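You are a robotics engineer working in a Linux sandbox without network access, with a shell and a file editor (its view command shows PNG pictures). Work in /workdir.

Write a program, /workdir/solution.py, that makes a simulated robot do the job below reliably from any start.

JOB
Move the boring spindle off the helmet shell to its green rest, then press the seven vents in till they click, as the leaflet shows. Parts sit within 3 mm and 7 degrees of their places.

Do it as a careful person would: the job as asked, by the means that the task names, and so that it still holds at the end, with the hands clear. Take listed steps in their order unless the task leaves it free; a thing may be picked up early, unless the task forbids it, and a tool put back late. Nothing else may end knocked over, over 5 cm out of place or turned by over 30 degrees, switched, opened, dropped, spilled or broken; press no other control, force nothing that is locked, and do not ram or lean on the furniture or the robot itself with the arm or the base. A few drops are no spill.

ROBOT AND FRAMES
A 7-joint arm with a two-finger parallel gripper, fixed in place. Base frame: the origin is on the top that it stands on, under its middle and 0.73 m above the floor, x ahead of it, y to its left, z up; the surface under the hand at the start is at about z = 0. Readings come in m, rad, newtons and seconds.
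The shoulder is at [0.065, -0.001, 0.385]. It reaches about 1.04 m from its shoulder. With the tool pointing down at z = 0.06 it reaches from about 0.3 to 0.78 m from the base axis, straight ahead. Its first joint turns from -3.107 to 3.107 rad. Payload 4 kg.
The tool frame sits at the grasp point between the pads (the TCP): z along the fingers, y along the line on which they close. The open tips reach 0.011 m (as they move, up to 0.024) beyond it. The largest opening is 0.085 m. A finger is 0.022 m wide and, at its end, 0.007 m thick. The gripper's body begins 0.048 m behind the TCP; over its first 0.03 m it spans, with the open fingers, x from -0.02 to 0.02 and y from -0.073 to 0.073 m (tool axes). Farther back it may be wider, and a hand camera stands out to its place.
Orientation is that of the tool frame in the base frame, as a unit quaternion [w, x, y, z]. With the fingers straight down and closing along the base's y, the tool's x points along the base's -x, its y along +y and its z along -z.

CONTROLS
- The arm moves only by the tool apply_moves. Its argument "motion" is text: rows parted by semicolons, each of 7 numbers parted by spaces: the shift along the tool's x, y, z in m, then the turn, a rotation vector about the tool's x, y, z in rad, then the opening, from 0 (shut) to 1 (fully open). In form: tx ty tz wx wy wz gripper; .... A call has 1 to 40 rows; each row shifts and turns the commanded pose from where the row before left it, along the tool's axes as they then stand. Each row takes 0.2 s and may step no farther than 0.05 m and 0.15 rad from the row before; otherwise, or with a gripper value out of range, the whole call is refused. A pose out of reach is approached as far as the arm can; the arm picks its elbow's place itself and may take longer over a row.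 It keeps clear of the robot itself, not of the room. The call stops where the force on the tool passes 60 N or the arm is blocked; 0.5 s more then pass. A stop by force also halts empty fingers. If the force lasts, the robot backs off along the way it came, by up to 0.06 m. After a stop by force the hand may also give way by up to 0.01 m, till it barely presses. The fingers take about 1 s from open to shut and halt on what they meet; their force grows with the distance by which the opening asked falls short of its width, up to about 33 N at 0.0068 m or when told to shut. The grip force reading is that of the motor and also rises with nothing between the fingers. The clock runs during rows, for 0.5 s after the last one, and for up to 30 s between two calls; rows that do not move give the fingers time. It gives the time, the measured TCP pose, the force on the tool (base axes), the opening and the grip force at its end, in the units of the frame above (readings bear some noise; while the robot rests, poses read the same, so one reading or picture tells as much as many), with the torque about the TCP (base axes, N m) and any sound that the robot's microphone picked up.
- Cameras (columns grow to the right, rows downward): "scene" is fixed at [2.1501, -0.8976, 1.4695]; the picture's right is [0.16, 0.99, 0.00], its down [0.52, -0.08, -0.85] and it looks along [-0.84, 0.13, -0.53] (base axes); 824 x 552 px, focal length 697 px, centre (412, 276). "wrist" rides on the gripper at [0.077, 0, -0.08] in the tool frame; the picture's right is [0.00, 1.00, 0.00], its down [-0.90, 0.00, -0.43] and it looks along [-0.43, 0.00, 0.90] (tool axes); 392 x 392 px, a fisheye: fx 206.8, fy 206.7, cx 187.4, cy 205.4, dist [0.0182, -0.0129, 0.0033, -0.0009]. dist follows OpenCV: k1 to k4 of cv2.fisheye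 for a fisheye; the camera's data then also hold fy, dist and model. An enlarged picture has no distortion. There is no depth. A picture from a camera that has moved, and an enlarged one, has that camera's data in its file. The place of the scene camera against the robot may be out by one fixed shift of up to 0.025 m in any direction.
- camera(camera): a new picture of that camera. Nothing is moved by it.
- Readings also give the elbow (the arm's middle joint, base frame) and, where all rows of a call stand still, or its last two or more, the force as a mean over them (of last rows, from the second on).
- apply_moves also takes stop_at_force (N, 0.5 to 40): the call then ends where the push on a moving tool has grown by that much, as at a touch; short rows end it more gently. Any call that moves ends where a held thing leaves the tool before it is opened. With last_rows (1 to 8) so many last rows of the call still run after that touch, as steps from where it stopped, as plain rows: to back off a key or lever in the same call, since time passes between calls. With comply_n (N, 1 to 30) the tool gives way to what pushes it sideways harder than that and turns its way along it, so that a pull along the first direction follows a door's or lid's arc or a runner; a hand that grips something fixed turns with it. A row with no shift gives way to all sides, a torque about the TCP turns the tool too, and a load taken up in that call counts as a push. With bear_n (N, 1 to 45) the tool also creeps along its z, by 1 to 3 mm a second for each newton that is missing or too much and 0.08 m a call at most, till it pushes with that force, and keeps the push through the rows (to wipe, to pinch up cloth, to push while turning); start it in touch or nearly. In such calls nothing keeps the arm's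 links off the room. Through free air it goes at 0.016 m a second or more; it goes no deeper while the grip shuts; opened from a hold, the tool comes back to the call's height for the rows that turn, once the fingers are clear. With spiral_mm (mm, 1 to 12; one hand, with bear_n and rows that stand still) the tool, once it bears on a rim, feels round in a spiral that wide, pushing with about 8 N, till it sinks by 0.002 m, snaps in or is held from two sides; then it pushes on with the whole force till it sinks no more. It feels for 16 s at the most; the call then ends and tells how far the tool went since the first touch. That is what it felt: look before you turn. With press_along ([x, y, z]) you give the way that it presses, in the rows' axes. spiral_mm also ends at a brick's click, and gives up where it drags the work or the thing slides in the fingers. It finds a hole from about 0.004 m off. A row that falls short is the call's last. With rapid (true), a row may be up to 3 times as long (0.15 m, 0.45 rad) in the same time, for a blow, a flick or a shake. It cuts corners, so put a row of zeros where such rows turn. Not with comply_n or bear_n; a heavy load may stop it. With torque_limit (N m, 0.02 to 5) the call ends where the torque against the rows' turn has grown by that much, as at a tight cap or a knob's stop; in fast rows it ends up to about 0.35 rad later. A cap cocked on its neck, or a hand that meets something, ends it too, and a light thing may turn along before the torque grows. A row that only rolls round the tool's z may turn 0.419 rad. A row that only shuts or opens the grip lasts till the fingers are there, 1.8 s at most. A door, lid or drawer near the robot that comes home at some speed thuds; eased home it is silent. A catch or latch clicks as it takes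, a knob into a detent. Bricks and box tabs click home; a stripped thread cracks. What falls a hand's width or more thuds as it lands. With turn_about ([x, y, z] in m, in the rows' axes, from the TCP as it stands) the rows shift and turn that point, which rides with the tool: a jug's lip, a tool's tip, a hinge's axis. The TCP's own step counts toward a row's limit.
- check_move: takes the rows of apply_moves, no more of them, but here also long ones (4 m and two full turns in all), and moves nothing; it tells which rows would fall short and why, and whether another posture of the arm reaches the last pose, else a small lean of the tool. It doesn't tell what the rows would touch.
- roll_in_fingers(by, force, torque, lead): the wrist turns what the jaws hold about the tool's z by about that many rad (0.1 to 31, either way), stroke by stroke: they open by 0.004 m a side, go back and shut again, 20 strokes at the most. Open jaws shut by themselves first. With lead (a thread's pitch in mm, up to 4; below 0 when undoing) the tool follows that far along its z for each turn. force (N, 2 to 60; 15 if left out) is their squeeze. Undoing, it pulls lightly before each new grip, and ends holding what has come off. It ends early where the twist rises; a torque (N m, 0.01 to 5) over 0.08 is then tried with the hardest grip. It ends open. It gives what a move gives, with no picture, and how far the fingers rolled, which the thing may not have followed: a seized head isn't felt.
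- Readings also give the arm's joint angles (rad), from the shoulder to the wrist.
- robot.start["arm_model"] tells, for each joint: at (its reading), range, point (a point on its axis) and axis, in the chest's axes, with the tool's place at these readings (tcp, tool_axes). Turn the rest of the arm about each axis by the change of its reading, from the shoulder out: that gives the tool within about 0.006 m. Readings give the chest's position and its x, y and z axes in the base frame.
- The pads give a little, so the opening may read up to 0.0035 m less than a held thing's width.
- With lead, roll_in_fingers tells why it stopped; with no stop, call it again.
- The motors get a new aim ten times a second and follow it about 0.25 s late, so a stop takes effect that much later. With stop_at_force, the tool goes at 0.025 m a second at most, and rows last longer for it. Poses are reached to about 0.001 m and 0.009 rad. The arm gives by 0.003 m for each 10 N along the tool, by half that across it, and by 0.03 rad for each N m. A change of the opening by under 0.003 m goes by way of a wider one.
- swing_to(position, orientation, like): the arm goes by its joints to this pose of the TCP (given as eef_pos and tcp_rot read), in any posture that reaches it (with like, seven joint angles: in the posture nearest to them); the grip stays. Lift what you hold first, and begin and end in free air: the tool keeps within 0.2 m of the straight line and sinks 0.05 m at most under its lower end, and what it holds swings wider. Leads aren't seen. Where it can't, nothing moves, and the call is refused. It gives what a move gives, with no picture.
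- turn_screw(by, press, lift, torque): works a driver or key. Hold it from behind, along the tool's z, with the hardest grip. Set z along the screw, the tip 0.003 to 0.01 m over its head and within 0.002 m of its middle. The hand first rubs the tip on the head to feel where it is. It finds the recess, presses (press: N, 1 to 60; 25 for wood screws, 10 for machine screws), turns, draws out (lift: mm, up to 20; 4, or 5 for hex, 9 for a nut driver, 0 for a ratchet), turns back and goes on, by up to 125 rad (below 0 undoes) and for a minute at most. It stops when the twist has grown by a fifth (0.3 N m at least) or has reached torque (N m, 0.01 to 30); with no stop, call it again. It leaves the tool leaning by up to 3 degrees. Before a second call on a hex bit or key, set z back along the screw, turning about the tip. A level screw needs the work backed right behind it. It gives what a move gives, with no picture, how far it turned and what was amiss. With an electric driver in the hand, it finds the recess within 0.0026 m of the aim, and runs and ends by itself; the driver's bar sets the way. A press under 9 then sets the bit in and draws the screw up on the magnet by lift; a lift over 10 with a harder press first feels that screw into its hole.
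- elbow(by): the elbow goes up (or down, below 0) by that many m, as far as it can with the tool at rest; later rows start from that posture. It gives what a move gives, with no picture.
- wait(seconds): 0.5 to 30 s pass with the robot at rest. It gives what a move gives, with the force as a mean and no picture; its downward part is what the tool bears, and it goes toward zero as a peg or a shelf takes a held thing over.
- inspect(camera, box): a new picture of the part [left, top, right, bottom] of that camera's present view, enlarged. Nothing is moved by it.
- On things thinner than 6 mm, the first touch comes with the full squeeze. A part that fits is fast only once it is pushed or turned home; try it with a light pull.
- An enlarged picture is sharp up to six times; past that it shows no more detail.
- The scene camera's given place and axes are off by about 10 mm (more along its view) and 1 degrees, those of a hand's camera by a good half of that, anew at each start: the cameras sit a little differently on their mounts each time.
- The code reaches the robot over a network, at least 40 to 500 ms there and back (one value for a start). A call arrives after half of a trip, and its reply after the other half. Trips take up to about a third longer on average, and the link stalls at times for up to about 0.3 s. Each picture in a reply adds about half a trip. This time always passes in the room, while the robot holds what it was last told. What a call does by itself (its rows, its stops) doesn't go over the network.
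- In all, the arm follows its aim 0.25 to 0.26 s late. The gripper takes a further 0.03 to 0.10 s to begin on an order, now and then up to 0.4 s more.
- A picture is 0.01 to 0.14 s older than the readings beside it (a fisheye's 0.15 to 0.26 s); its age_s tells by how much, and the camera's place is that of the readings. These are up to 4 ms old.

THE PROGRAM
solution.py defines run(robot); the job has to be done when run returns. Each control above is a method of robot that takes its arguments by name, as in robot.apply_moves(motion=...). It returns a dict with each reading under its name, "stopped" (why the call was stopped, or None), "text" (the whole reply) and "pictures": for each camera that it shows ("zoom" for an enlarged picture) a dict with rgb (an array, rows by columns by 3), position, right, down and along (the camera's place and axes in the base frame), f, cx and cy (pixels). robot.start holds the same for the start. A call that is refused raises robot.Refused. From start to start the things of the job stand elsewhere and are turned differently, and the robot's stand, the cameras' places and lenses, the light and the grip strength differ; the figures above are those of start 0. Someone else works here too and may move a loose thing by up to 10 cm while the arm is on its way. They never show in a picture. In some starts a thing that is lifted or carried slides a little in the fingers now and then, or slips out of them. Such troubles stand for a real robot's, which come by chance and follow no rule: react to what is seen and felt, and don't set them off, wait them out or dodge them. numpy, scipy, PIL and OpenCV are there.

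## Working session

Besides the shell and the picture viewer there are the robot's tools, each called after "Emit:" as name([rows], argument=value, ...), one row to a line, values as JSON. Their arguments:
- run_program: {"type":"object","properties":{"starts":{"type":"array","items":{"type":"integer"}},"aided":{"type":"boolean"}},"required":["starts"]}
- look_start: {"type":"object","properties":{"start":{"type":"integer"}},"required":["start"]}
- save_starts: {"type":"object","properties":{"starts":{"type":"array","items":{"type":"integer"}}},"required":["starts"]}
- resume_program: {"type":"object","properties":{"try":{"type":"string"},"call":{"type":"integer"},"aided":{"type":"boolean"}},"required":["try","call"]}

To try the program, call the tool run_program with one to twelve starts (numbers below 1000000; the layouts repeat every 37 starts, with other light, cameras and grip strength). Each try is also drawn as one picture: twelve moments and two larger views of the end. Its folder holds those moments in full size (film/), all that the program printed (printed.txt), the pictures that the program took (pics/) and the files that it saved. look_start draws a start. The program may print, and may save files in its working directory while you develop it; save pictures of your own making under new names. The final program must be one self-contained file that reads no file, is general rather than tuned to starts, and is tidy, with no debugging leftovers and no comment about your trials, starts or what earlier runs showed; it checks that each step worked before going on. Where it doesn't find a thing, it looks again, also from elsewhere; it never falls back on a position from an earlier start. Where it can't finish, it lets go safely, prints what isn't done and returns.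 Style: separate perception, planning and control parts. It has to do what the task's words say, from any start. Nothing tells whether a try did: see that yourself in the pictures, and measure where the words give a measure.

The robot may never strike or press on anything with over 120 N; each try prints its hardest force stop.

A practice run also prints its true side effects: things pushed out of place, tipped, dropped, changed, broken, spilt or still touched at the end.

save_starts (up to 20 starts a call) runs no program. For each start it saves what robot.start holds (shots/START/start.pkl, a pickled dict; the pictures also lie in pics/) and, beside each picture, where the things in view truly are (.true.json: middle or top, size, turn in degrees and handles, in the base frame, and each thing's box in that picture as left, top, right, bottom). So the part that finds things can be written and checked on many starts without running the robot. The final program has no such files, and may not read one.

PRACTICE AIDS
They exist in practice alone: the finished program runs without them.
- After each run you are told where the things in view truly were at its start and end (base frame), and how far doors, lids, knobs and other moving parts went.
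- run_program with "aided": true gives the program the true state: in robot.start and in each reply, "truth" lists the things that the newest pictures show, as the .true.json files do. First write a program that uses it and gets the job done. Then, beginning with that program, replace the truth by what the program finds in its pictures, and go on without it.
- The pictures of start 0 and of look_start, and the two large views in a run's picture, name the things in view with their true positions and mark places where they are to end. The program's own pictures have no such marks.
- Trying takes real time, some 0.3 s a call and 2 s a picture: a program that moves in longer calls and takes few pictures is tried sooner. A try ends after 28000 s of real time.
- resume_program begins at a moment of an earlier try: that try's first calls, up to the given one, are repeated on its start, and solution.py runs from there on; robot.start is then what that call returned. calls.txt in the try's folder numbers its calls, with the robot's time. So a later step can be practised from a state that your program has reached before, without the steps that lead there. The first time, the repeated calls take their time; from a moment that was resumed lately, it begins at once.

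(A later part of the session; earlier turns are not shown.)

Emit:
run_program(starts=[72,73,74,75,76,77,78,79,80,81,82,83], aided=true)

```text
start 72: the program ran to its end; ended at 543 s after 277 calls; force stops 0; side effects: none; picture: runs/025_start72/film.png
truly, at the start (base frame, m): boring spindle middle [0.488, -0.026, 0.242], turned -45.0 degrees; red vent middle [0.293, 0.166, 0.021], turned 169.0 degrees; blue vent middle [0.683, -0.303, 0.021], turned -131.0 degrees; yellow vent middle [0.402, 0.161, 0.021], turned 83.0 degrees; yellow vent middle [0.468, -0.269, 0.011], turned -155.0 degrees; blue vent middle [0.205, 0.092, 0.021], turned 153.0 degrees; red vent middle [0.647, -0.347, 0.021], turned 137.0 degrees; white vent middle [0.253, 0.106, 0.022], turned -133.0 degrees
truly, at the end (base frame, m): boring spindle middle [0.684, -0.1, 0.206], turned -45.0 degrees; red vent middle [0.549, -0.042, 0.168], turned 136.0 degrees; blue vent middle [0.452, -0.061, 0.168], turned 101.0 degrees; yellow vent middle [0.426, -0.009, 0.168], turned -10.0 degrees; yellow vent middle [0.472, 0.034, 0.169], turned -112.0 degrees; blue vent middle [0.526, 0.013, 0.168], turned 43.0 degrees; red vent middle [0.502, -0.081, 0.168], turned 91.0 degrees; white vent middle [0.488, -0.026, 0.183], turned 145.0 degrees; helmet shell jig middle [0.513, -0.049, 0.095], turned -45.0 degrees; shell vent kit board middle [0.497, -0.04, 0.011], turned -45.0 degrees
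calibrated [ 0.4878 -0.0247  0.    ] -44.95654893071099
put down [ 0.4278 -0.2616  0.0165] [-0. -0.  1.]
Done: the spindle is on its rest and the seven vents have clicked in.

start 73: the program ran to its end; ended at 1263 s after 568 calls; force stops 0; side effects: none; picture: runs/025_start73/film.png
truly, at the start (base frame, m): boring spindle middle [0.417, 0.045, 0.242], turned -45.0 degrees; red vent middle [0.342, -0.11, 0.021], turned 21.0 degrees; blue vent middle [0.643, 0.131, 0.011], turned -155.0 degrees; yellow vent middle [0.373, -0.175, 0.011], turned -19.0 degrees; blue vent middle [0.221, 0.305, 0.021], turned -48.0 degrees; red vent middle [0.699, -0.209, 0.021], turned -152.0 degrees; white vent middle [0.358, 0.264, 0.022], turned 87.0 degrees
truly, at the end (base frame, m): boring spindle middle [0.614, -0.03, 0.206], turned -45.0 degrees; red vent middle [0.478, 0.029, 0.168], turned -135.0 degrees; blue vent middle [0.455, 0.084, 0.168], turned 77.0 degrees; yellow vent middle [0.401, 0.105, 0.168], turned 102.0 degrees; yellow vent middle [0.355, 0.062, 0.169], turned -37.0 degrees; blue vent middle [0.381, 0.01, 0.169], turned -170.0 degrees; red vent middle [0.432, -0.01, 0.168], turned 120.0 degrees; white vent middle [0.417, 0.045, 0.183], turned 101.0 degrees; helmet shell jig middle [0.442, 0.022, 0.095], turned -45.0 degrees; shell vent kit board middle [0.426, 0.03, 0.011], turned -45.0 degrees
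calibrated [0.4177 0.0464 0.    ] -44.962085938693264
SETBACK what was held slipped out of the fingers
put down [0.2867 0.3398 0.023 ] [-0.7076  0.7066  0.    ]
put down [0.269  0.3574 0.0265] [-0.  0.  1.]
SETBACK the grip on the vent failed
SETBACK the vent has been moved
put down [ 0.5168 -0.102   0.0275] [ 0.  0. -1.]
SETBACK what was held slipped out of the fingers
put down [ 0.4991 -0.1551  0.033 ] [ 1.      0.0007 -0.    ]
put down [ 0.4991 -0.1551  0.0365] [0. 0. 1.]
SETBACK what was held slipped out of the fingers
put down [ 0.4991 -0.1551  0.033 ] [ 1.      0.0007 -0.    ]
put down [ 0.4991 -0.1551  0.0365] [-0.  0.  1.]
Done: the spindle is on its rest and the seven vents have clicked in.

start 74: the program ran to its end; ended at 525 s after 301 calls; force stops 0; side effects: none; picture: runs/025_start74/film.png
truly, at the start (base frame, m): boring spindle middle [0.264, 0.327, 0.242], turned 0.0 degrees; red vent middle [0.139, 0.166, 0.021], turned 98.0 degrees; blue vent middle [0.494, 0.124, 0.011], turned -45.0 degrees; yellow vent middle [-0.024, 0.314, 0.021], turned 48.0 degrees; yellow vent middle [0.609, 0.358, 0.021], turned -16.0 degrees; red vent middle [0.585, 0.26, 0.022], turned -93.0 degrees; white vent middle [-0.051, 0.243, 0.021], turned -94.0 degrees
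truly, at the end (base frame, m): boring spindle middle [0.455, 0.413, 0.206], turned 0.0 degrees; red vent middle [0.312, 0.298, 0.168], turned -113.0 degrees; blue vent middle [0.262, 0.276, 0.169], turned -73.0 degrees; yellow vent middle [0.207, 0.295, 0.168], turned 35.0 degrees; yellow vent middle [0.209, 0.358, 0.168], turned 103.0 degrees; blue vent middle [0.263, 0.381, 0.168], turned -90.0 degrees; red vent middle [0.318, 0.359, 0.169], turned -47.0 degrees; white vent middle [0.264, 0.327, 0.183], turned -145.0 degrees; helmet shell jig middle [0.298, 0.328, 0.095], turned 0.0 degrees; shell vent kit board middle [0.28, 0.323, 0.011], turned 0.0 degrees
calibrated [0.263  0.3277 0.    ] 0.013160698368898667
SETBACK the grip on the vent failed
SETBACK the vent has been moved
put down [0.5131 0.1177 0.0165] [-0.  0.  1.]
Done: the spindle is on its rest and the seven vents have clicked in.

start 75: the program ran to its end; ended at 609 s after 351 calls; force stops 0; side effects: none; picture: runs/025_start75/film.png
truly, at the start (base frame, m): boring spindle middle [0.488, -0.026, 0.242], turned -45.0 degrees; red vent middle [0.363, -0.175, 0.011], turned -39.0 degrees; blue vent middle [0.794, -0.272, 0.021], turned -15.0 degrees; yellow vent middle [0.211, 0.143, 0.021], turned -61.0 degrees; yellow vent middle [0.442, -0.263, 0.012], turned -69.0 degrees; blue vent middle [0.258, 0.124, 0.021], turned 90.0 degrees; red vent middle [0.751, -0.245, 0.021], turned 26.0 degrees; white vent middle [0.2, 0.045, 0.021], turned -168.0 degrees; helmet shell jig middle [0.513, -0.049, 0.095], turned -45.0 degrees
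truly, at the end (base frame, m): boring spindle middle [0.685, -0.1, 0.206], turned -46.0 degrees; red vent middle [0.549, -0.042, 0.169], turned 74.0 degrees; blue vent middle [0.452, -0.061, 0.169], turned -152.0 degrees; yellow vent middle [0.426, -0.009, 0.169], turned -58.0 degrees; yellow vent middle [0.472, 0.034, 0.168], turned 123.0 degrees; blue vent middle [0.526, 0.013, 0.168], turned -65.0 degrees; red vent middle [0.502, -0.081, 0.169], turned -33.0 degrees; white vent middle [0.488, -0.026, 0.183], turned -123.0 degrees; helmet shell jig middle [0.513, -0.049, 0.095], turned -45.0 degrees; shell vent kit board middle [0.497, -0.04, 0.011], turned -45.0 degrees
calibrated [ 0.4872 -0.0247  0.    ] -44.982557974337084
put down [ 0.4271 -0.2616  0.0165] [0. 0. 1.]
SETBACK what was held slipped out of the fingers
put down [ 0.4271 -0.2616  0.013 ] [-1.     -0.0003 -0.    ]
put down [ 0.4271 -0.2616  0.0165] [-0.  0.  1.]
Done: the spindle is on its rest and the seven vents have clicked in.

start 76: the program ran to its end; ended at 544 s after 267 calls; force stops 0; side effects: none; picture: runs/025_start76/film.png
truly, at the start (base frame, m): boring spindle middle [0.364, 0.327, 0.242], turned 0.0 degrees; red vent middle [0.183, 0.146, 0.011], turned -15.0 degrees; blue vent middle [0.734, 0.216, 0.021], turned 133.0 degrees; yellow vent middle [0.068, 0.395, 0.021], turned 80.0 degrees; yellow vent middle [0.465, 0.145, 0.011], turned 169.0 degrees; blue vent middle [0.085, 0.311, 0.022], turned -93.0 degrees; red vent middle [0.721, 0.292, 0.021], turned -128.0 degrees; white vent middle [0.307, 0.142, 0.011], turned 120.0 degrees; helmet shell jig middle [0.398, 0.328, 0.095], turned 0.0 degrees; shell vent kit board middle [0.38, 0.323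, 0.011], turned 0.0 degrees
truly, at the end (base frame, m): boring spindle middle [0.555, 0.413, 0.206], turned 0.0 degrees; red vent middle [0.418, 0.359, 0.169], turned 145.0 degrees; blue vent middle [0.363, 0.277, 0.168], turned 71.0 degrees; yellow vent middle [0.31, 0.358, 0.168], turned 54.0 degrees; yellow vent middle [0.307, 0.295, 0.168], turned -103.0 degrees; blue vent middle [0.363, 0.381, 0.168], turned 124.0 degrees; red vent middle [0.412, 0.298, 0.168], turned -176.0 degrees; white vent middle [0.364, 0.327, 0.183], turned 53.0 degrees; helmet shell jig middle [0.398, 0.328, 0.095], turned 0.0 degrees; shell vent kit board middle [0.38, 0.323, 0.011], turned 0.0 degrees
calibrated [0.3629 0.327  0.    ] 0.1857969014965857
put down [0.0625 0.4411 0.0265] [-0. -0.  1.]
Done: the spindle is on its rest and the seven vents have clicked in.

start 77: the program ran to its end; ended at 723 s after 389 calls; force stops 0; side effects: none; picture: runs/025_start77/film.png
truly, at the start (base frame, m): boring spindle middle [0.264, 0.327, 0.242], turned 0.0 degrees; red vent middle [0.237, 0.126, 0.012], turned 166.0 degrees; blue vent middle [0.451, 0.092, 0.011], turned 23.0 degrees; yellow vent middle [0.24, 0.526, 0.011], turned 172.0 degrees; yellow vent middle [0.537, 0.46, 0.021], turned 92.0 degrees; blue vent middle [0.071, 0.322, 0.021], turned 107.0 degrees; red vent middle [0.559, 0.117, 0.011], turned -18.0 degrees; white vent middle [-0.024, 0.467, 0.021], turned 59.0 degrees
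truly, at the end (base frame, m): boring spindle middle [0.455, 0.413, 0.206], turned 0.0 degrees; red vent middle [0.318, 0.358, 0.169], turned 26.0 degrees; blue vent middle [0.263, 0.381, 0.168], turned -130.0 degrees; yellow vent middle [0.207, 0.295, 0.168], turned -157.0 degrees; yellow vent middle [0.209, 0.358, 0.168], turned 138.0 degrees; blue vent middle [0.262, 0.276, 0.169], turned -3.0 degrees; red vent middle [0.313, 0.298, 0.169], turned 72.0 degrees; white vent middle [0.264, 0.327, 0.183], turned 5.0 degrees; helmet shell jig middle [0.298, 0.328, 0.095], turned 0.0 degrees; shell vent kit board middle [0.28, 0.323, 0.011], turned 0.0 degrees
calibrated [0.2632 0.327  0.    ] -0.011164398561038789
SETBACK the grip on the vent failed
SETBACK the vent has been moved
put down [0.4882 0.117  0.013 ] [-0.0002 -1.     -0.    ]
put down [0.4882 0.117  0.0165] [ 0. -0.  1.]
put down [0.5132 0.117  0.013 ] [-0.0002 -1.     -0.    ]
put down [0.5132 0.117  0.0165] [0. 0. 1.]
put down [0.4382 0.242  0.0365] [ 0. -0.  1.]
Done: the spindle is on its rest and the seven vents have clicked in.

start 78: the program ran to its end; ended at 549 s after 311 calls; force stops 0; side effects: none; picture: runs/025_start78/film.png
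truly, at the start (base frame, m): boring spindle middle [0.364, 0.327, 0.242], turned 0.0 degrees; red vent middle [0.167, 0.292, 0.022], turned 127.0 degrees; blue vent middle [0.696, 0.243, 0.021], turned -146.0 degrees; yellow vent middle [0.093, 0.335, 0.021], turned 16.0 degrees; yellow vent middle [0.686, 0.099, 0.011], turned 3.0 degrees; blue vent middle [0.178, 0.169, 0.021], turned 106.0 degrees; red vent middle [0.714, 0.329, 0.021], turned -146.0 degrees; white vent middle [0.164, 0.121, 0.011], turned 48.0 degrees
truly, at the end (base frame, m): boring spindle middle [0.555, 0.413, 0.206], turned 0.0 degrees; red vent middle [0.418, 0.358, 0.169], turned -146.0 degrees; blue vent middle [0.362, 0.276, 0.169], turned 130.0 degrees; yellow vent middle [0.307, 0.295, 0.168], turned 54.0 degrees; yellow vent middle [0.309, 0.358, 0.168], turned -161.0 degrees; blue vent middle [0.363, 0.381, 0.168], turned -100.0 degrees; red vent middle [0.413, 0.298, 0.169], turned 141.0 degrees; white vent middle [0.363, 0.327, 0.183], turned 3.0 degrees; helmet shell jig middle [0.398, 0.328, 0.095], turned 0.0 degrees; shell vent kit board middle [0.38, 0.323, 0.011], turned 0.0 degrees
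calibrated [0.3623 0.3282 0.    ] -0.04892283846448503
put down [0.5122 0.118  0.013 ] [-0.0009 -1.     -0.    ]
put down [0.5122 0.118  0.0165] [0. 0. 1.]
Done: the spindle is on its rest and the seven vents have clicked in.

start 79: the program ran to its end; ended at 619 s after 311 calls; force stops 0; side effects: none; picture: runs/025_start79/film.png
truly, at the start (base frame, m): boring spindle middle [0.453, 0.01, 0.242], turned -45.0 degrees; red vent middle [0.275, -0.037, 0.021], turned -52.0 degrees; blue vent middle [0.556, -0.359, 0.011], turned 158.0 degrees; yellow vent middle [0.583, 0.158, 0.012], turned 143.0 degrees; yellow vent middle [0.622, -0.293, 0.021], turned -74.0 degrees; blue vent middle [0.153, 0.162, 0.021], turned -32.0 degrees; red vent middle [0.362, -0.124, 0.021], turned -160.0 degrees; white vent middle [0.184, 0.082, 0.022], turned -156.0 degrees; helmet shell jig middle [0.478, -0.014, 0.095], turned -45.0 degrees
truly, at the end (base frame, m): boring spindle middle [0.649, -0.065, 0.206], turned -45.0 degrees; red vent middle [0.514, -0.006, 0.169], turned 155.0 degrees; blue vent middle [0.416, -0.025, 0.169], turned 124.0 degrees; yellow vent middle [0.436, 0.07, 0.168], turned 84.0 degrees; yellow vent middle [0.39, 0.027, 0.169], turned 173.0 degrees; blue vent middle [0.491, 0.048, 0.169], turned -156.0 degrees; red vent middle [0.467, -0.045, 0.168], turned 161.0 degrees; white vent middle [0.453, 0.01, 0.183], turned 115.0 degrees; helmet shell jig middle [0.478, -0.014, 0.095], turned -45.0 degrees; shell vent kit board middle [0.462, -0.005, 0.011], turned -45.0 degrees
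calibrated [0.4528 0.0112 0.    ] -45.000009664686395
put down [0.7109 0.0925 0.013 ] [-0.7071  0.7071  0.    ]
put down [0.7286 0.0748 0.0165] [-0.  0.  1.]
Done: the spindle is on its rest and the seven vents have clicked in.

start 80: the program ran to its end; ended at 543 s after 320 calls; force stops 0; side effects: none; picture: runs/025_start80/film.png
truly, at the start (base frame, m): boring spindle middle [0.453, 0.01, 0.242], turned -45.0 degrees; red vent middle [0.299, 0.248, 0.022], turned -140.0 degrees; blue vent middle [0.532, -0.402, 0.011], turned 9.0 degrees; yellow vent middle [0.335, 0.313, 0.021], turned -108.0 degrees; yellow vent middle [0.67, 0.03, 0.011], turned 160.0 degrees; blue vent middle [0.164, 0.088, 0.021], turned 129.0 degrees; red vent middle [0.729, -0.228, 0.021], turned -85.0 degrees; white vent middle [0.569, 0.134, 0.011], turned -165.0 degrees
truly, at the end (base frame, m): boring spindle middle [0.649, -0.065, 0.206], turned -45.0 degrees; red vent middle [0.513, -0.006, 0.168], turned -63.0 degrees; blue vent middle [0.49, 0.048, 0.169], turned 101.0 degrees; yellow vent middle [0.39, 0.027, 0.168], turned -55.0 degrees; yellow vent middle [0.436, 0.07, 0.168], turned 163.0 degrees; blue vent middle [0.416, -0.025, 0.169], turned 141.0 degrees; red vent middle [0.467, -0.046, 0.168], turned -136.0 degrees; white vent middle [0.453, 0.009, 0.183], turned 152.0 degrees; helmet shell jig middle [0.478, -0.014, 0.095], turned -45.0 degrees; shell vent kit board middle [0.462, -0.005, 0.011], turned -45.0 degrees
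calibrated [0.4527 0.0095 0.    ] -45.00755459859619
put down [ 0.4456 -0.2804  0.013 ] [-0.7072 -0.707  -0.    ]
put down [ 0.4455 -0.3158  0.0165] [-0.  0.  1.]
put down [0.2689 0.2853 0.0265] [0. 0. 1.]
Done: the spindle is on its rest and the seven vents have clicked in.

start 81: the program ran to its end; ended at 502 s after 280 calls; force stops 0; side effects: none; picture: runs/025_start81/film.png
truly, at the start (base frame, m): boring spindle middle [0.364, 0.327, 0.242], turned 0.0 degrees; red vent middle [0.046, 0.405, 0.021], turned 19.0 degrees; blue vent middle [0.688, 0.138, 0.011], turned 76.0 degrees; yellow vent middle [0.044, 0.451, 0.021], turned 71.0 degrees; yellow vent middle [0.697, 0.262, 0.021], turned 11.0 degrees; blue vent middle [0.332, 0.5, 0.011], turned 39.0 degrees; red vent middle [0.615, 0.125, 0.012], turned 160.0 degrees; white vent middle [0.321, 0.142, 0.011], turned 137.0 degrees; helmet shell jig middle [0.398, 0.328, 0.095], turned 0.0 degrees; shell vent leaflet middle [0.04, 0.595, 0.133], turned 0.0 degrees
truly, at the end (base frame, m): boring spindle middle [0.555, 0.413, 0.206], turned 0.0 degrees; red vent middle [0.412, 0.298, 0.168], turned 13.0 degrees; blue vent middle [0.363, 0.276, 0.168], turned -35.0 degrees; yellow vent middle [0.309, 0.358, 0.169], turned 64.0 degrees; yellow vent middle [0.307, 0.295, 0.168], turned -105.0 degrees; blue vent middle [0.363, 0.381, 0.169], turned 56.0 degrees; red vent middle [0.417, 0.359, 0.169], turned -108.0 degrees; white vent middle [0.363, 0.327, 0.183], turned -45.0 degrees; helmet shell jig middle [0.398, 0.328, 0.095], turned 0.0 degrees; shell vent kit board middle [0.38, 0.323, 0.011], turned 0.0 degrees
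calibrated [0.3629 0.3262 0.    ] 0.23147117106658285
put down [0.5137 0.1168 0.0165] [0. 0. 1.]
Done: the spindle is on its rest and the seven vents have clicked in.

start 82: the program ran to its end; ended at 482 s after 269 calls; force stops 0; side effects: none; picture: runs/025_start82/film.png
truly, at the start (base frame, m): boring spindle middle [0.453, 0.01, 0.242], turned -45.0 degrees; red vent middle [0.18, 0.082, 0.021], turned -72.0 degrees; blue vent middle [0.756, -0.18, 0.021], turned 81.0 degrees; yellow vent middle [0.254, 0.241, 0.021], turned -76.0 degrees; yellow vent middle [0.687, -0.3, 0.021], turned 90.0 degrees; blue vent middle [0.406, 0.235, 0.021], turned -58.0 degrees; red vent middle [0.393, -0.218, 0.011], turned 89.0 degrees; white vent middle [0.307, 0.262, 0.021], turned 20.0 degrees
truly, at the end (base frame, m): boring spindle middle [0.65, -0.065, 0.206], turned -45.0 degrees; red vent middle [0.514, -0.006, 0.168], turned -1.0 degrees; blue vent middle [0.417, -0.025, 0.168], turned 139.0 degrees; yellow vent middle [0.437, 0.07, 0.168], turned -105.0 degrees; yellow vent middle [0.39, 0.027, 0.169], turned -116.0 degrees; blue vent middle [0.49, 0.048, 0.168], turned -98.0 degrees; red vent middle [0.467, -0.046, 0.169], turned 127.0 degrees; white vent middle [0.453, 0.01, 0.183], turned -56.0 degrees; helmet shell jig middle [0.478, -0.014, 0.095], turned -45.0 degrees; shell vent kit board middle [0.462, -0.005, 0.011], turned -45.0 degrees
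calibrated [0.4529 0.0097 0.    ] -44.920660932887685
SETBACK the grip on the vent failed
SETBACK the vent has been moved
Done: the spindle is on its rest and the seven vents have clicked in.

start 83: the program ran to its end; ended at 436 s after 246 calls; force stops 0; side effects: none; picture: runs/025_start83/film.png
truly, at the start (base frame, m): boring spindle middle [0.453, 0.01, 0.242], turned -45.0 degrees; red vent middle [0.163, 0.141, 0.021], turned -33.0 degrees; blue vent middle [0.372, -0.19, 0.011], turned 35.0 degrees; yellow vent middle [0.182, 0.075, 0.021], turned 121.0 degrees; yellow vent middle [0.548, -0.343, 0.011], turned 84.0 degrees; red vent middle [0.598, -0.327, 0.021], turned 41.0 degrees; white vent middle [0.282, 0.24, 0.021], turned -110.0 degrees
truly, at the end (base frame, m): boring spindle middle [0.649, -0.065, 0.206], turned -45.0 degrees; red vent middle [0.513, -0.006, 0.169], turned -179.0 degrees; blue vent middle [0.416, -0.025, 0.168], turned 56.0 degrees; yellow vent middle [0.436, 0.07, 0.168], turned 34.0 degrees; yellow vent middle [0.39, 0.027, 0.168], turned -148.0 degrees; blue vent middle [0.49, 0.048, 0.168], turned -169.0 degrees; red vent middle [0.467, -0.046, 0.168], turned 43.0 degrees; white vent middle [0.453, 0.01, 0.183], turned -176.0 degrees; helmet shell jig middle [0.478, -0.014, 0.095], turned -45.0 degrees; shell vent kit board middle [0.462, -0.005, 0.011], turned -45.0 degrees
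calibrated [0.452 0.011 0.   ] -45.010847110617
Done: the spindle is on its rest and the seven vents have clicked in.
```

```bash
cd /workdir; cat tools/story.py; grep -h "refused" runs/025_*/log.txt | cut -c1-300 | head; for d in runs/025_*; do grep -H "spindle in hand" $d/log.txt | head -1 | cut -c1-130; done; grep -h -o "t [0-9.]* .*" runs/025_*/log.txt | sed 's/^t [0-9.]* //' | sed 's/[0-9.]\+/N/g' | sort | uniq -c | sort -rn | head -20
```

```text
import sys,re,glob
r=sys.argv[1].split(':'); run=glob.glob(f'runs/{int(r[0]):03d}_start{r[1] if len(r)>1 else "*"}')[0]
lo=float(sys.argv[2]) if len(sys.argv)>2 else 0; hi=float(sys.argv[3]) if len(sys.argv)>3 else 1e9
t=0; L=open(run+'/log.txt').read().splitlines()
def short(l): return re.sub(r'\s+',' ',re.sub(r'(\.\d{3})\d+',r'\1',l)).replace('[ ','[')
for k,l in enumerate(L):
    m=re.search(r' t ([\d.]+)',l) if l.startswith('   move') else None
    if m:
        t=float(m[1]); rest=l[m.end():].strip()
        if lo<=t<=hi and ('thud' in rest or ('stopped' in rest and 'changed by' not in rest)): print(f'{t:5.0f}   ',rest[:90])
        continue
    if not lo<=t<=hi: continue
    if l.startswith('pick') and any(x.startswith('pick') for x in L[k+1:k+9]) and not any(x.startswith('SETBACK') for x in L[k+1:k+9]): continue
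    if l.startswith(('pick','SETBACK','put down','in hand','spindle','confirm','resurvey','   spiral','   heard','   refused')) or (l.startswith('  route') and '[[' in l): print(f'{t:5.0f}',short(l)[:200])
    if l.startswith('SEAT'): print(f'{t:5.0f}',short(l)[:50],'snap' in l)
   refused [-0.5284  0.873   0.      2.3154 -2.6539  0.5695  0.0483] it found no way there; nothing moved
   refused [-0.27    1.249   0.      2.3026 -2.2698  1.1906 -2.7554] it found no way there; nothing moved
   refused [-1.0508  1.3423  0.      1.1512 -0.6173  1.4616  2.7007] it found no way there; nothing moved
   refused [-0.3297  1.0195 -0.1094  2.127  -1.607   0.647   0.5768] it found no way there; nothing moved
   refused [ 0.1129  1.0675 -0.1914  1.4849 -0.2886  1.1102 -0.6671] it found no way there; nothing moved
   refused [0.5011 1.0666 0.1576 1.739  2.249  0.4869 2.3213] it found no way there; nothing moved
   refused [-0.9728  1.0274  0.      2.2581 -2.5248  0.8127  0.1292] it found no way there; nothing moved
runs/025_start72/log.txt:spindle in hand 0.65 [ -0.8917   0.0204 111.3823] [0.7312 0.2404] centre [ 0.4879 -0.0247  0.2915] 0.6082
runs/025_start73/log.txt:spindle in hand 0.56 [ -3.3348  -0.3528 112.1635] [0.6789 0.63  ] centre [0.4181 0.0448 0.2794] 0.8846529
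runs/025_start74/log.txt:spindle in hand 0.61 [  0.6743  -0.2845 111.9309] [-0.5586 -0.1006] centre [0.2625 0.3279 0.2886] 0.64862
runs/025_start75/log.txt:spindle in hand 0.61 [  0.2595   0.7137 113.5321] [-0.8336  0.1668] centre [ 0.4856 -0.0228  0.2777] 0.89
runs/025_start76/log.txt:spindle in hand 0.65 [ -1.2774  -0.224  111.4972] [-0.3555 -0.0643] centre [0.3634 0.3269 0.2903] 0.58823
runs/025_start77/log.txt:spindle in hand 0.6 [  0.9354  -0.1005 113.439 ] [-0.8149 -0.0705] centre [0.263  0.3273 0.2781] 0.658200
runs/025_start78/log.txt:spindle in hand 0.66 [ -2.5923   0.3678 110.6026] [0.6534 0.1929] centre [0.3638 0.3286 0.2908] 0.6847334
runs/025_start79/log.txt:spindle in hand 0.56 [ -1.0602  -0.1835 112.1079] [0.2864 0.3944] centre [0.4524 0.0098 0.2793] 0.5993663
runs/025_start80/log.txt:spindle in hand 0.61 [ -1.6515  -0.3628 111.3276] [0.3159 0.1017] centre [0.4526 0.0089 0.2909] 0.3318487
runs/025_start81/log.txt:spindle in hand 0.58 [  1.3446  -1.9895 113.7982] [-0.5708  1.4039] centre [0.3632 0.3256 0.2783] 1.56375
runs/025_start82/log.txt:spindle in hand 0.68 [  0.3242  -0.4407 111.7511] [-0.6454  0.1499] centre [0.4532 0.01   0.2907] 0.73529
runs/025_start83/log.txt:spindle in hand 0.62 [ -0.9528   0.0428 110.9564] [ 0.2346 -0.1173] centre [0.4524 0.0105 0.2914] 0.25630
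   1868 
    288 (mine N) yaw N
    257 (mine N) yaw -N
     83 stopped in row N: the force on the tool changed by as much a
     54   snap
     30 stopped in row N: the force on the tool changed by as much   snap
     12 stopped in row N: the force on the tool changed by as much 
      8 held [N N    N ] [-N -N     -N] N J [-N -N  N]
      4 held [N N    N] [-N -N     -N] N J [-N  N  N]
      4 held [N  N     N] [-N  N     -N] N J [ N -N  N]
      3 the held thing left the tool; the commanded pose is now the 
      3 held [N N    N ] [-N  N     -N] N J [-N -N  N]
      3 held [N N    N ] [-N  N     -N] N J [ N -N  N]
      3 held [-N  -N      N] [-N  N      N] N J [ N -N  N]
      3 held [-N   N      N] [-N  N      N] N J [ N -N  N]
      3 held [-N   N      N] [ N -N     -N] N J [-N  N  N]
      3 held [-N   N      N] [ N  N     -N] N J [ N -N  N]
      3 held [ N -N     N] [-N  N     -N] N J [ N -N  N]
      3 held [ N -N     N ] [-N  N     -N] N J [-N -N  N]
      3 held [ N -N     N ] [-N  N     -N] N J [ N -N  N]
```

```bash
cd /workdir; python tools/story.py 025:73 | cut -c1-220 | head -150
```

```text
   43 pick spindle 0.239 [0. 0. 0.112] [0. 0. -1.] 0.085
   43 confirm spindle 0.644 [0.001 -0.002 -0.002] 0.855
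   54 spindle in hand 0.56 [-3.334 -0.352 112.163] [0.678 0.63 ] centre [0.418 0.044 0.279] 0.884 [([0.418, 0.044, 0.279], -45.0, 1)] [0.0, 0.02, 0.02]
   54  route 1 [[-0.0, -0.0, 0.31], [0.19, 0.08, 0.28]]
   59 spindle in hand 0.67 [-2.619 -0.382 112.483] [0.098 0.551] centre [0.613 -0.028 0.252] 0.754 [([0.614, -0.029, 0.253], -45.0, 1)] [0.03, 0.01, 0.0]
   63 spindle in hand 0.68 [-3.157 -0.004 112.625] [0.390 0.497] centre [0.613 -0.029 0.232] 0.069 [([0.613, -0.03, 0.233], -45.0, 0)] [0.02, 0.01, 0.05]
   68 spindle in hand 0.7 [-2.507 -0.069 112.356] [-0.130 0.676] centre [0.614 -0.029 0.205] 0.395 [([0.614, -0.03, 0.206], -45.0, 0)] [0.02, -0.04, 0.01]
   74 confirm spindle 0.823 [0.001 -0.001 -0.002] 0.618
  180 pick white [0.358 0.263 0.026] [0.138 -0.142 0.980] cost 0.975 held [-0. -0. 0.019] [0.018 0. -0.999] 0.042 J [-0.195 0.112 0.026]
  187 in hand 0.81 [-0.000 -0.000 0.018] [0.022 0. -0.999] expected [-0. -0. 0.019] [0.018 0. -0.999] | true whi err [0.6 -0.6 -0.5] tilt 11 (mine 12) yaw 87.0
  187  route 2 [[-0.19, 0.11, 0.05], [-0.13, 0.16, 0.12], [0.0, 0.04, 0.23]]
  192 SETBACK what was held slipped out of the fingers
  438 pick white [0.378 0.314 0.012 ] [-0.541 -0.535 -0.647] cost 26.856 held [-0.006 0. 0.025] [0.762 0.004 0.647] 0.042 J [-0.217 0.161 0.012 ]
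  444 in hand 0.73 [-0.009 0. 0.027] [0.738 0.010 0.674 ] expected [-0.006 0. 0.025] [0.762 0.004 0.647] | true whi err [-1.5 0. 1.9] tilt 131 (mine 132) yaw -51.0
  444  route 3 [[-0.22, 0.16, 0.04], [-0.3, 0.13, 0.06], [-0.3, 0.1, 0.06], [-0.3, 0.12, 0.06]]
  456 put down [0.286 0.339 0.023 ] [-0.707 0.706 0. ]
  456 in hand 0.7 [-0.008 0.000 0.027] [0.739 0.010 0.673] expected [-0.009 0. 0.027] [0.738 0.010 0.674 ] | true whi err [-1.7 1.1 1.7] tilt 89 (mine 90) yaw -135.0
  480 pick white [0.287 0.341 0.022] [-0.708 0.706 -0.012] cost 4.743 held [0.001 0. 0.019] [0.826 0. -0.563] 0.042 J [-0.300 0.117 0.022]
  487 in hand 0.78 [0.001 0.000 0.019] [0.825 -0.008 -0.565 ] expected [0.001 0. 0.019] [0.826 0. -0.563] | true whi err [0.4 0.3 -0.6] tilt 90 (mine 90) yaw -134.0
  487  route 6 [[-0.31, 0.12, 0.05], [-0.27, 0.07, 0.07], [-0.27, 0.04, 0.07], [-0.3, -0.05, 0.06], [-0.31, 0.03, 0.08], [-0.29, 0.11, 0.08], [-0.33, 0.11, 0.05]]
  504 put down [0.269 0.357 0.026] [-0. 0. 1.]
  504 in hand 0.8 [0.001 0.000 0.019] [0.822 -0.008 -0.569] expected [0.001 0.000 0.019] [0.825 -0.008 -0.565 ] | true whi err [0.3 0.3 -0.3] tilt 0 (mine 0) yaw -122.0
  535 pick white [0.268 0.357 0.025] [-0.006 -0.005 1. ] cost 0.645 held [0. -0. 0.019] [0.007 -0. -1. ] 0.042 J [-0.325 0.114 0.025]
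  542 in hand 0.77 [-0.002 0.000 0.019] [0.026 0.008 -0.999] expected [0. -0. 0.019] [0.007 -0. -1. ] | true whi err [-0.5 0.9 -0.1] tilt 0 (mine 1) yaw -122.0
  542  route 2 [[-0.33, 0.11, 0.05], [-0.3, 0.07, 0.11], [-0.0, 0.04, 0.23]]
  550 in hand 0.51 [-0.000 0.000 0.019] [0.017 0.008 -0.999] expected [-0.002 0.000 0.019] [0.026 0.008 -0.999] | true whi err [1.1 -0. 0.3] tilt 1 (mine 1) yaw 101.0
  565 SEAT 0.59 white [0.671 -0.223 0.493] proud 0.000 t True
  580 pick yellow [0.374 -0.174 0.015] [0.015 0.006 0.999] cost 1.053 held [0.008 0. 0.02 ] [-0.485 0. -0.874 ] 0.042 J [0.125 -0.186 0.015]
  587 in hand 0.8 [0.006 -0.000 0.021] [-0.496 0. -0.868] expected [0.008 0. 0.02 ] [-0.485 0. -0.874 ] | true yel err [0.1 -0.3 0.5] tilt 0 (mine 0) yaw -19.0
  587  route 3 [[0.13, -0.19, 0.04], [0.31, -0.08, 0.12], [0.21, -0.03, 0.29], [-0.04, 0.03, 0.23]]
  597 in hand 0.64 [0.005 -0.000 0.022] [-0.494 0.007 -0.869] expected [0.006 -0.000 0.021] [-0.496 0. -0.868] | true yel err [0.5 -0.2 0.6] tilt 29 (mine 28) yaw -37.0
  612 SEAT 0.63 yellow [0.137 0.339 0.451] proud 0.000 t True
  620 pick yellow [0.531 0.187 0.015] [0.008 -0.000 1. ] cost 1.079 held [0. 0. 0.019] [0.006 -0. -1. ] 0.042 J [-0.019 0.180 0.015]
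  630 pick yellow [0.532 0.187 0.015] [0.002 0.01 0.999] cost 0.947 held [0. 0. 0.019] [0.007 0. -1. ] 0.042 J [-0.018 0.180 0.015]
  638 SETBACK the grip on the vent failed
  643 pick yellow [0.532 0.187 0.015] [0.002 0.01 0.999] cost 0.945 held [0. 0. 0.019] [0.009 0. -1. ] 0.042 J [-0.018 0.180 0.015]
  643 SETBACK the vent has been moved
  669 pick yellow [0.569 0.255 0.015] [0.008 -0.008 0.999] cost 0.769 held [0.008 0. 0.019] [-0.331 -0. -0.943] 0.042 J [-0.040 0.255 0.015]
  676 in hand 0.82 [0.007 -0.000 0.021] [-0.323 -0.001 -0.946] expected [0.008 0. 0.019] [-0.331 -0. -0.943] | true yel err [-0. -1. 0.7] tilt 0 (mine 1) yaw 116.0
  676  route 2 [[-0.04, 0.26, 0.04], [-0.04, 0.2, 0.1], [-0.08, 0.04, 0.21]]
  683 in hand 0.79 [0.006 -0.000 0.020] [-0.324 -0.005 -0.945] expected [0.007 -0.000 0.021] [-0.323 -0.001 -0.946] | true yel err [-1. -0.5 -0.3] tilt 29 (mine 29) yaw 102.0
  698 SEAT 0.6 yellow [0.040 0.098 -0.315 ] proud -0.000 True
  715 pick blue [0.221 0.305 0.025] [0.012 -0.028 0.999] cost 0.982 held [-0.008 0. 0.019] [0.369 -0. -0.929] 0.042 J [-0.322 0.044 0.025]
  722 in hand 0.87 [-0.008 -0.000 0.020] [0.349 0. -0.936] expected [-0.008 0. 0.019] [0.369 -0. -0.929] | true blu err [0.1 0. -0.1] tilt 0 (mine 1) yaw -48.0
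  722  route 2 [[-0.32, 0.04, 0.05], [-0.03, 0.11, 0.21], [-0.05, 0.03, 0.23]]
  730 in hand 0.85 [-0.008 0.000 0.020] [0.352 -0.005 -0.935] expected [-0.008 -0.000 0.020] [0.349 0. -0.936] | true blu err [-0.2 0.1 -0.4] tilt 34 (mine 35) yaw -170.0
  745 SEAT 0.5 blue [0.090 -0.935 0.815] proud 0.001 til True
  776 pick blue [0.643 0.131 0.006] [-0.004 0.004 -1. ] cost 18.718 held [-0. 0. 0.020] [-0.005 -0. 1. ] 0.042 J [0.099 0.219 0.006]
  784 in hand 0.73 [-0.000 -0.000 0.019] [-0.009 -0. 1. ] expected [-0. 0. 0.020] [-0.005 -0. 1. ] | true blu err [-0.5 -0.3 0.4] tilt 180 (mine 180) yaw -155.0
  784  route 5 [[0.1, 0.22, 0.03], [0.24, 0.22, 0.05], [0.27, 0.22, 0.05], [0.33, 0.04, 0.07], [0.3, -0.05, 0.07], [0.17, -0.04, 0.05]]
  802 put down [0.516 -0.102 0.027] [0. 0. -1.]
  802 in hand 0.69 [-0.001 -0.000 0.019] [-0.01 -0.002 0.999] expected [-0.000 -0.000 0.019] [-0.009 -0. 1. ] | true blu err [-0.9 -0.4 0.7] tilt 179 (mine 180) yaw 161.0
  818 pick blue [0.516 -0.102 0.027] [0. 0. -1.] cost 10.877 held [0.001 0. 0.025] [0.573 0. 0.819] 0.042 J [0.175 -0.035 0.027]
  832 pick blue [0.517 -0.102 0.026] [0.004 0.016 -0.999] cost 11.575 held [-0.006 0. 0.024] [-0.857 0. 0.514] 0.042 J [0.175 -0.034 0.026]
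  839 in hand 0.84 [-0.006 -0. 0.023] [-0.864 0. 0.503] expected [-0.006 0. 0.024] [-0.857 0. 0.514] | true blu err [-0. -0.1 0.4] tilt 180 (mine 180) yaw 161.0
  839  route 4 [[0.18, -0.05, 0.05], [0.19, -0.06, 0.1], [0.15, -0.11, 0.07], [0.2, -0.09, 0.07], [0.2, -0.09, 0.05]]
  848 SETBACK what was held slipped out of the fingers
  900 pick blue [0.478 -0.094 0.026] [0.001 0.002 -1. ] cost 10.161 held [-0.007 -0. 0.023] [-0.865 -0. 0.501] 0.042 J [0.142 -0.056 0.026]
  907 in hand 0.84 [-0.007 0.000 0.022] [-0.865 -0.000 0.501] expected [-0.007 -0. 0.023] [-0.865 -0. 0.501] | true blu err [0.1 1. 0. ] tilt 180 (mine 180) yaw 106.0
  907  route 2 [[0.15, -0.06, 0.05], [0.2, -0.05, 0.08], [0.2, -0.09, 0.05]]
  925 put down [0.499 -0.155 0.033 ] [1. 0.000 -0. ]
  925 in hand 0.68 [-0.007 0.000 0.023] [-0.865 -0.005 0.501] expected [-0.007 0.000 0.022] [-0.865 -0.000 0.501] | true blu err [-0.2 1. -0.1] tilt 90 (mine 90) yaw -91.0
  951 pick blue [0.498 -0.155 0.032 ] [1. 0.000 0.005] cost 4.049 held [0.001 -0. 0.019] [0.815 -0. -0.578] 0.042 J [0.199 -0.086 0.032 ]
  958 in hand 0.88 [0.002 -0.000 0.016] [0.813 0. -0.581 ] expected [0.001 -0. 0.019] [0.815 -0. -0.578] | true blu err [1.2 -0.6 -0.1] tilt 90 (mine 90) yaw -89.0
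  958  route 4 [[0.2, -0.08, 0.06], [0.2, -0.08, 0.08], [0.18, -0.08, 0.07], [0.15, -0.08, 0.07], [0.2, -0.08, 0.06]]
  973 put down [0.499 -0.155 0.036] [0. 0. 1.]
  973 in hand 0.92 [0.002 0.000 0.017] [0.814 0. -0.580] expected [0.002 -0.000 0.016] [0.813 0. -0.581 ] | true blu err [0.4 0. 0.2] tilt 0 (mine 0) yaw 60.0
  998 pick blue [0.499 -0.155 0.035] [-0.003 0.017 0.999] cost 0.805 held [-0.008 -0. 0.019] [0.357 -0. -0.933] 0.042 J [0.200 -0.085 0.035]
 1005 in hand 0.85 [-0.007 0.001 0.019] [0.346 0.008 -0.938] expected [-0.008 -0. 0.019] [0.357 -0. -0.933] | true blu err [0.8 0.9 -0.1] tilt 1 (mine 1) yaw 60.0
 1005  route 3 [[0.2, -0.08, 0.06], [0.1, -0.07, 0.17], [-0.0, 0.01, 0.27], [-0.01, 0.08, 0.21]]
 1014 in hand 0.66 [-0.007 0.000 0.018] [0.339 0.012 -0.940] expected [-0.007 0.001 0.019] [0.346 0.008 -0.938] | true blu err [1.1 0.7 -0.8] tilt 33 (mine 33) yaw 77.0
 1028 SEAT 0.45 blue [-0.083 0.961 0.574] proud 0.001 ti True
 1045 pick red [0.699 -0.208 0.025] [-0.008 0.009 0.999] cost 0.628 held [0. -0. 0.019] [0.012 -0. -0.999] 0.042 J [0.379 0.018 0.025]
 1052 in hand 0.85 [0.000 0.000 0.018 ] [0.014 0.009 -0.999] expected [0. -0. 0.019] [0.012 -0. -0.999] | true red err [0.5 0.9 0.1] tilt 0 (mine 1) yaw -152.0
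 1052  route 3 [[0.38, 0.02, 0.05], [0.18, -0.09, 0.11], [0.06, -0.01, 0.23], [-0.0, 0.04, 0.23]]
 1062 in hand 0.56 [0.001 0.000 0.018] [0.015 0.011 -0.999] expected [0.000 0.000 0.018 ] [0.014 0.009 -0.999] | true red err [0.4 -0. -0.3] tilt 31 (mine 30) yaw 120.0
 1076 SEAT 0.4 red [0.588 -0.463 -0.095] proud 0.000 til True
 1092 pick red [0.342 -0.11 0.025] [0.006 -0.013 0.999] cost 1.120 held [0.008 -0. 0.019] [-0.327 0. -0.944] 0.042 J [0.057 -0.164 0.025]
 1098 in hand 0.79 [0.006 -0.000 0.020] [-0.327 -0.002 -0.944] expected [0.008 -0. 0.019] [-0.327 0. -0.944] | true red err [-0.2 0.2 0.5] tilt 0 (mine 1) yaw 21.0
 1098  route 4 [[0.05, -0.16, 0.05], [0.12, -0.2, 0.05], [0.24, -0.2, 0.05], [0.08, -0.03, 0.34], [0.01, 0.04, 0.23]]
 1111    the held thing left the tool; the commanded pose is now the   thud
 1111 SETBACK what was held slipped out of the fingers
 1133 pick red [0.437 -0.105 0.026] [0.001 0.001 -1. ] cost 10.123 held [-0.007 0. 0.023] [-0.865 0. 0.500] 0.042 J [0.121 -0.093 0.026]
 1140 in hand 0.83 [-0.006 0.000 0.022] [-0.863 -0. 0.504] expected [-0.007 0. 0.023] [-0.865 0. 0.500] | true red err [0.7 0.5 0.3] tilt 180 (mine 180) yaw -90.0
 1140  route 2 [[0.13, -0.1, 0.05], [0.15, -0.11, 0.07], [0.2, -0.09, 0.05]]
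 1146  refused [-0.528 0.873 0. 2.315 -2.653 0.569 0.048] it found no way there; nothing moved
 1157 put down [0.499 -0.155 0.033 ] [1. 0.000 -0. ]
 1157 in hand 0.71 [-0.007 0.000 0.022] [-0.865 0.000 0.501] expected [-0.006 0.000 0.022] [-0.863 -0. 0.504] | true red err [0.3 0.7 -0. ] tilt 90 (mine 90) yaw -91.0
 1186 pick red [0.499 -0.156 0.032] [0.999 -0. 0.011] cost 4.040 held [0.001 0. 0.019] [0.812 0. -0.583] 0.042 J [0.201 -0.085 0.032]
 1192 in hand 0.89 [0.001 -0.000 0.016] [0.815 0.010 -0.579] expected [0.001 0. 0.019] [0.812 0. -0.583] | true red err [1.1 -0.8 -0.7] tilt 90 (mine 90) yaw -91.0
 1192  route 5 [[0.21, -0.08, 0.05], [0.21, -0.11, 0.07], [0.18, -0.11, 0.07], [0.15, -0.08, 0.07], [0.18, -0.02, 0.07], [0.2, -0.08, 0.06]]
 1208 put down [0.499 -0.155 0.036] [-0. 0. 1.]
 1208 in hand 0.92 [0.001 0.000 0.016] [0.815 0.010 -0.578] expected [0.001 -0.000 0.016] [0.815 0.010 -0.579] | true red err [0.6 0.5 -0.5] tilt 0 (mine 0) yaw -75.0
 1228 pick red [0.499 -0.155 0.035] [0.008 -0.002 1. ] cost 1.211 held [-0.008 -0. 0.02 ] [0.569 -0. -0.821] 0.042 J [0.200 -0.084 0.035]
 1234 in hand 0.88 [-0.008 0.000 0.019] [0.581 -0. -0.813] expected [-0.008 -0. 0.02 ] [0.569 -0. -0.821] | true red err [0.6 0.2 -0.8] tilt 0 (mine 1) yaw -75.0
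 1234  route 2 [[0.2, -0.09, 0.06], [0.12, -0.04, 0.23], [0.0, 0.05, 0.23]]
 1243 in hand 0.66 [-0.008 0.000 0.019] [0.568 -0.007 -0.823 ] expected [-0.008 0.000 0.019] [0.581 -0. -0.813] | true red err [0.9 0. -0.3] tilt 29 (mine 28) yaw -138.0
 1258 SEAT 0.6 red [0.835 1.063 0.443] proud 0.001 tilt  True
```

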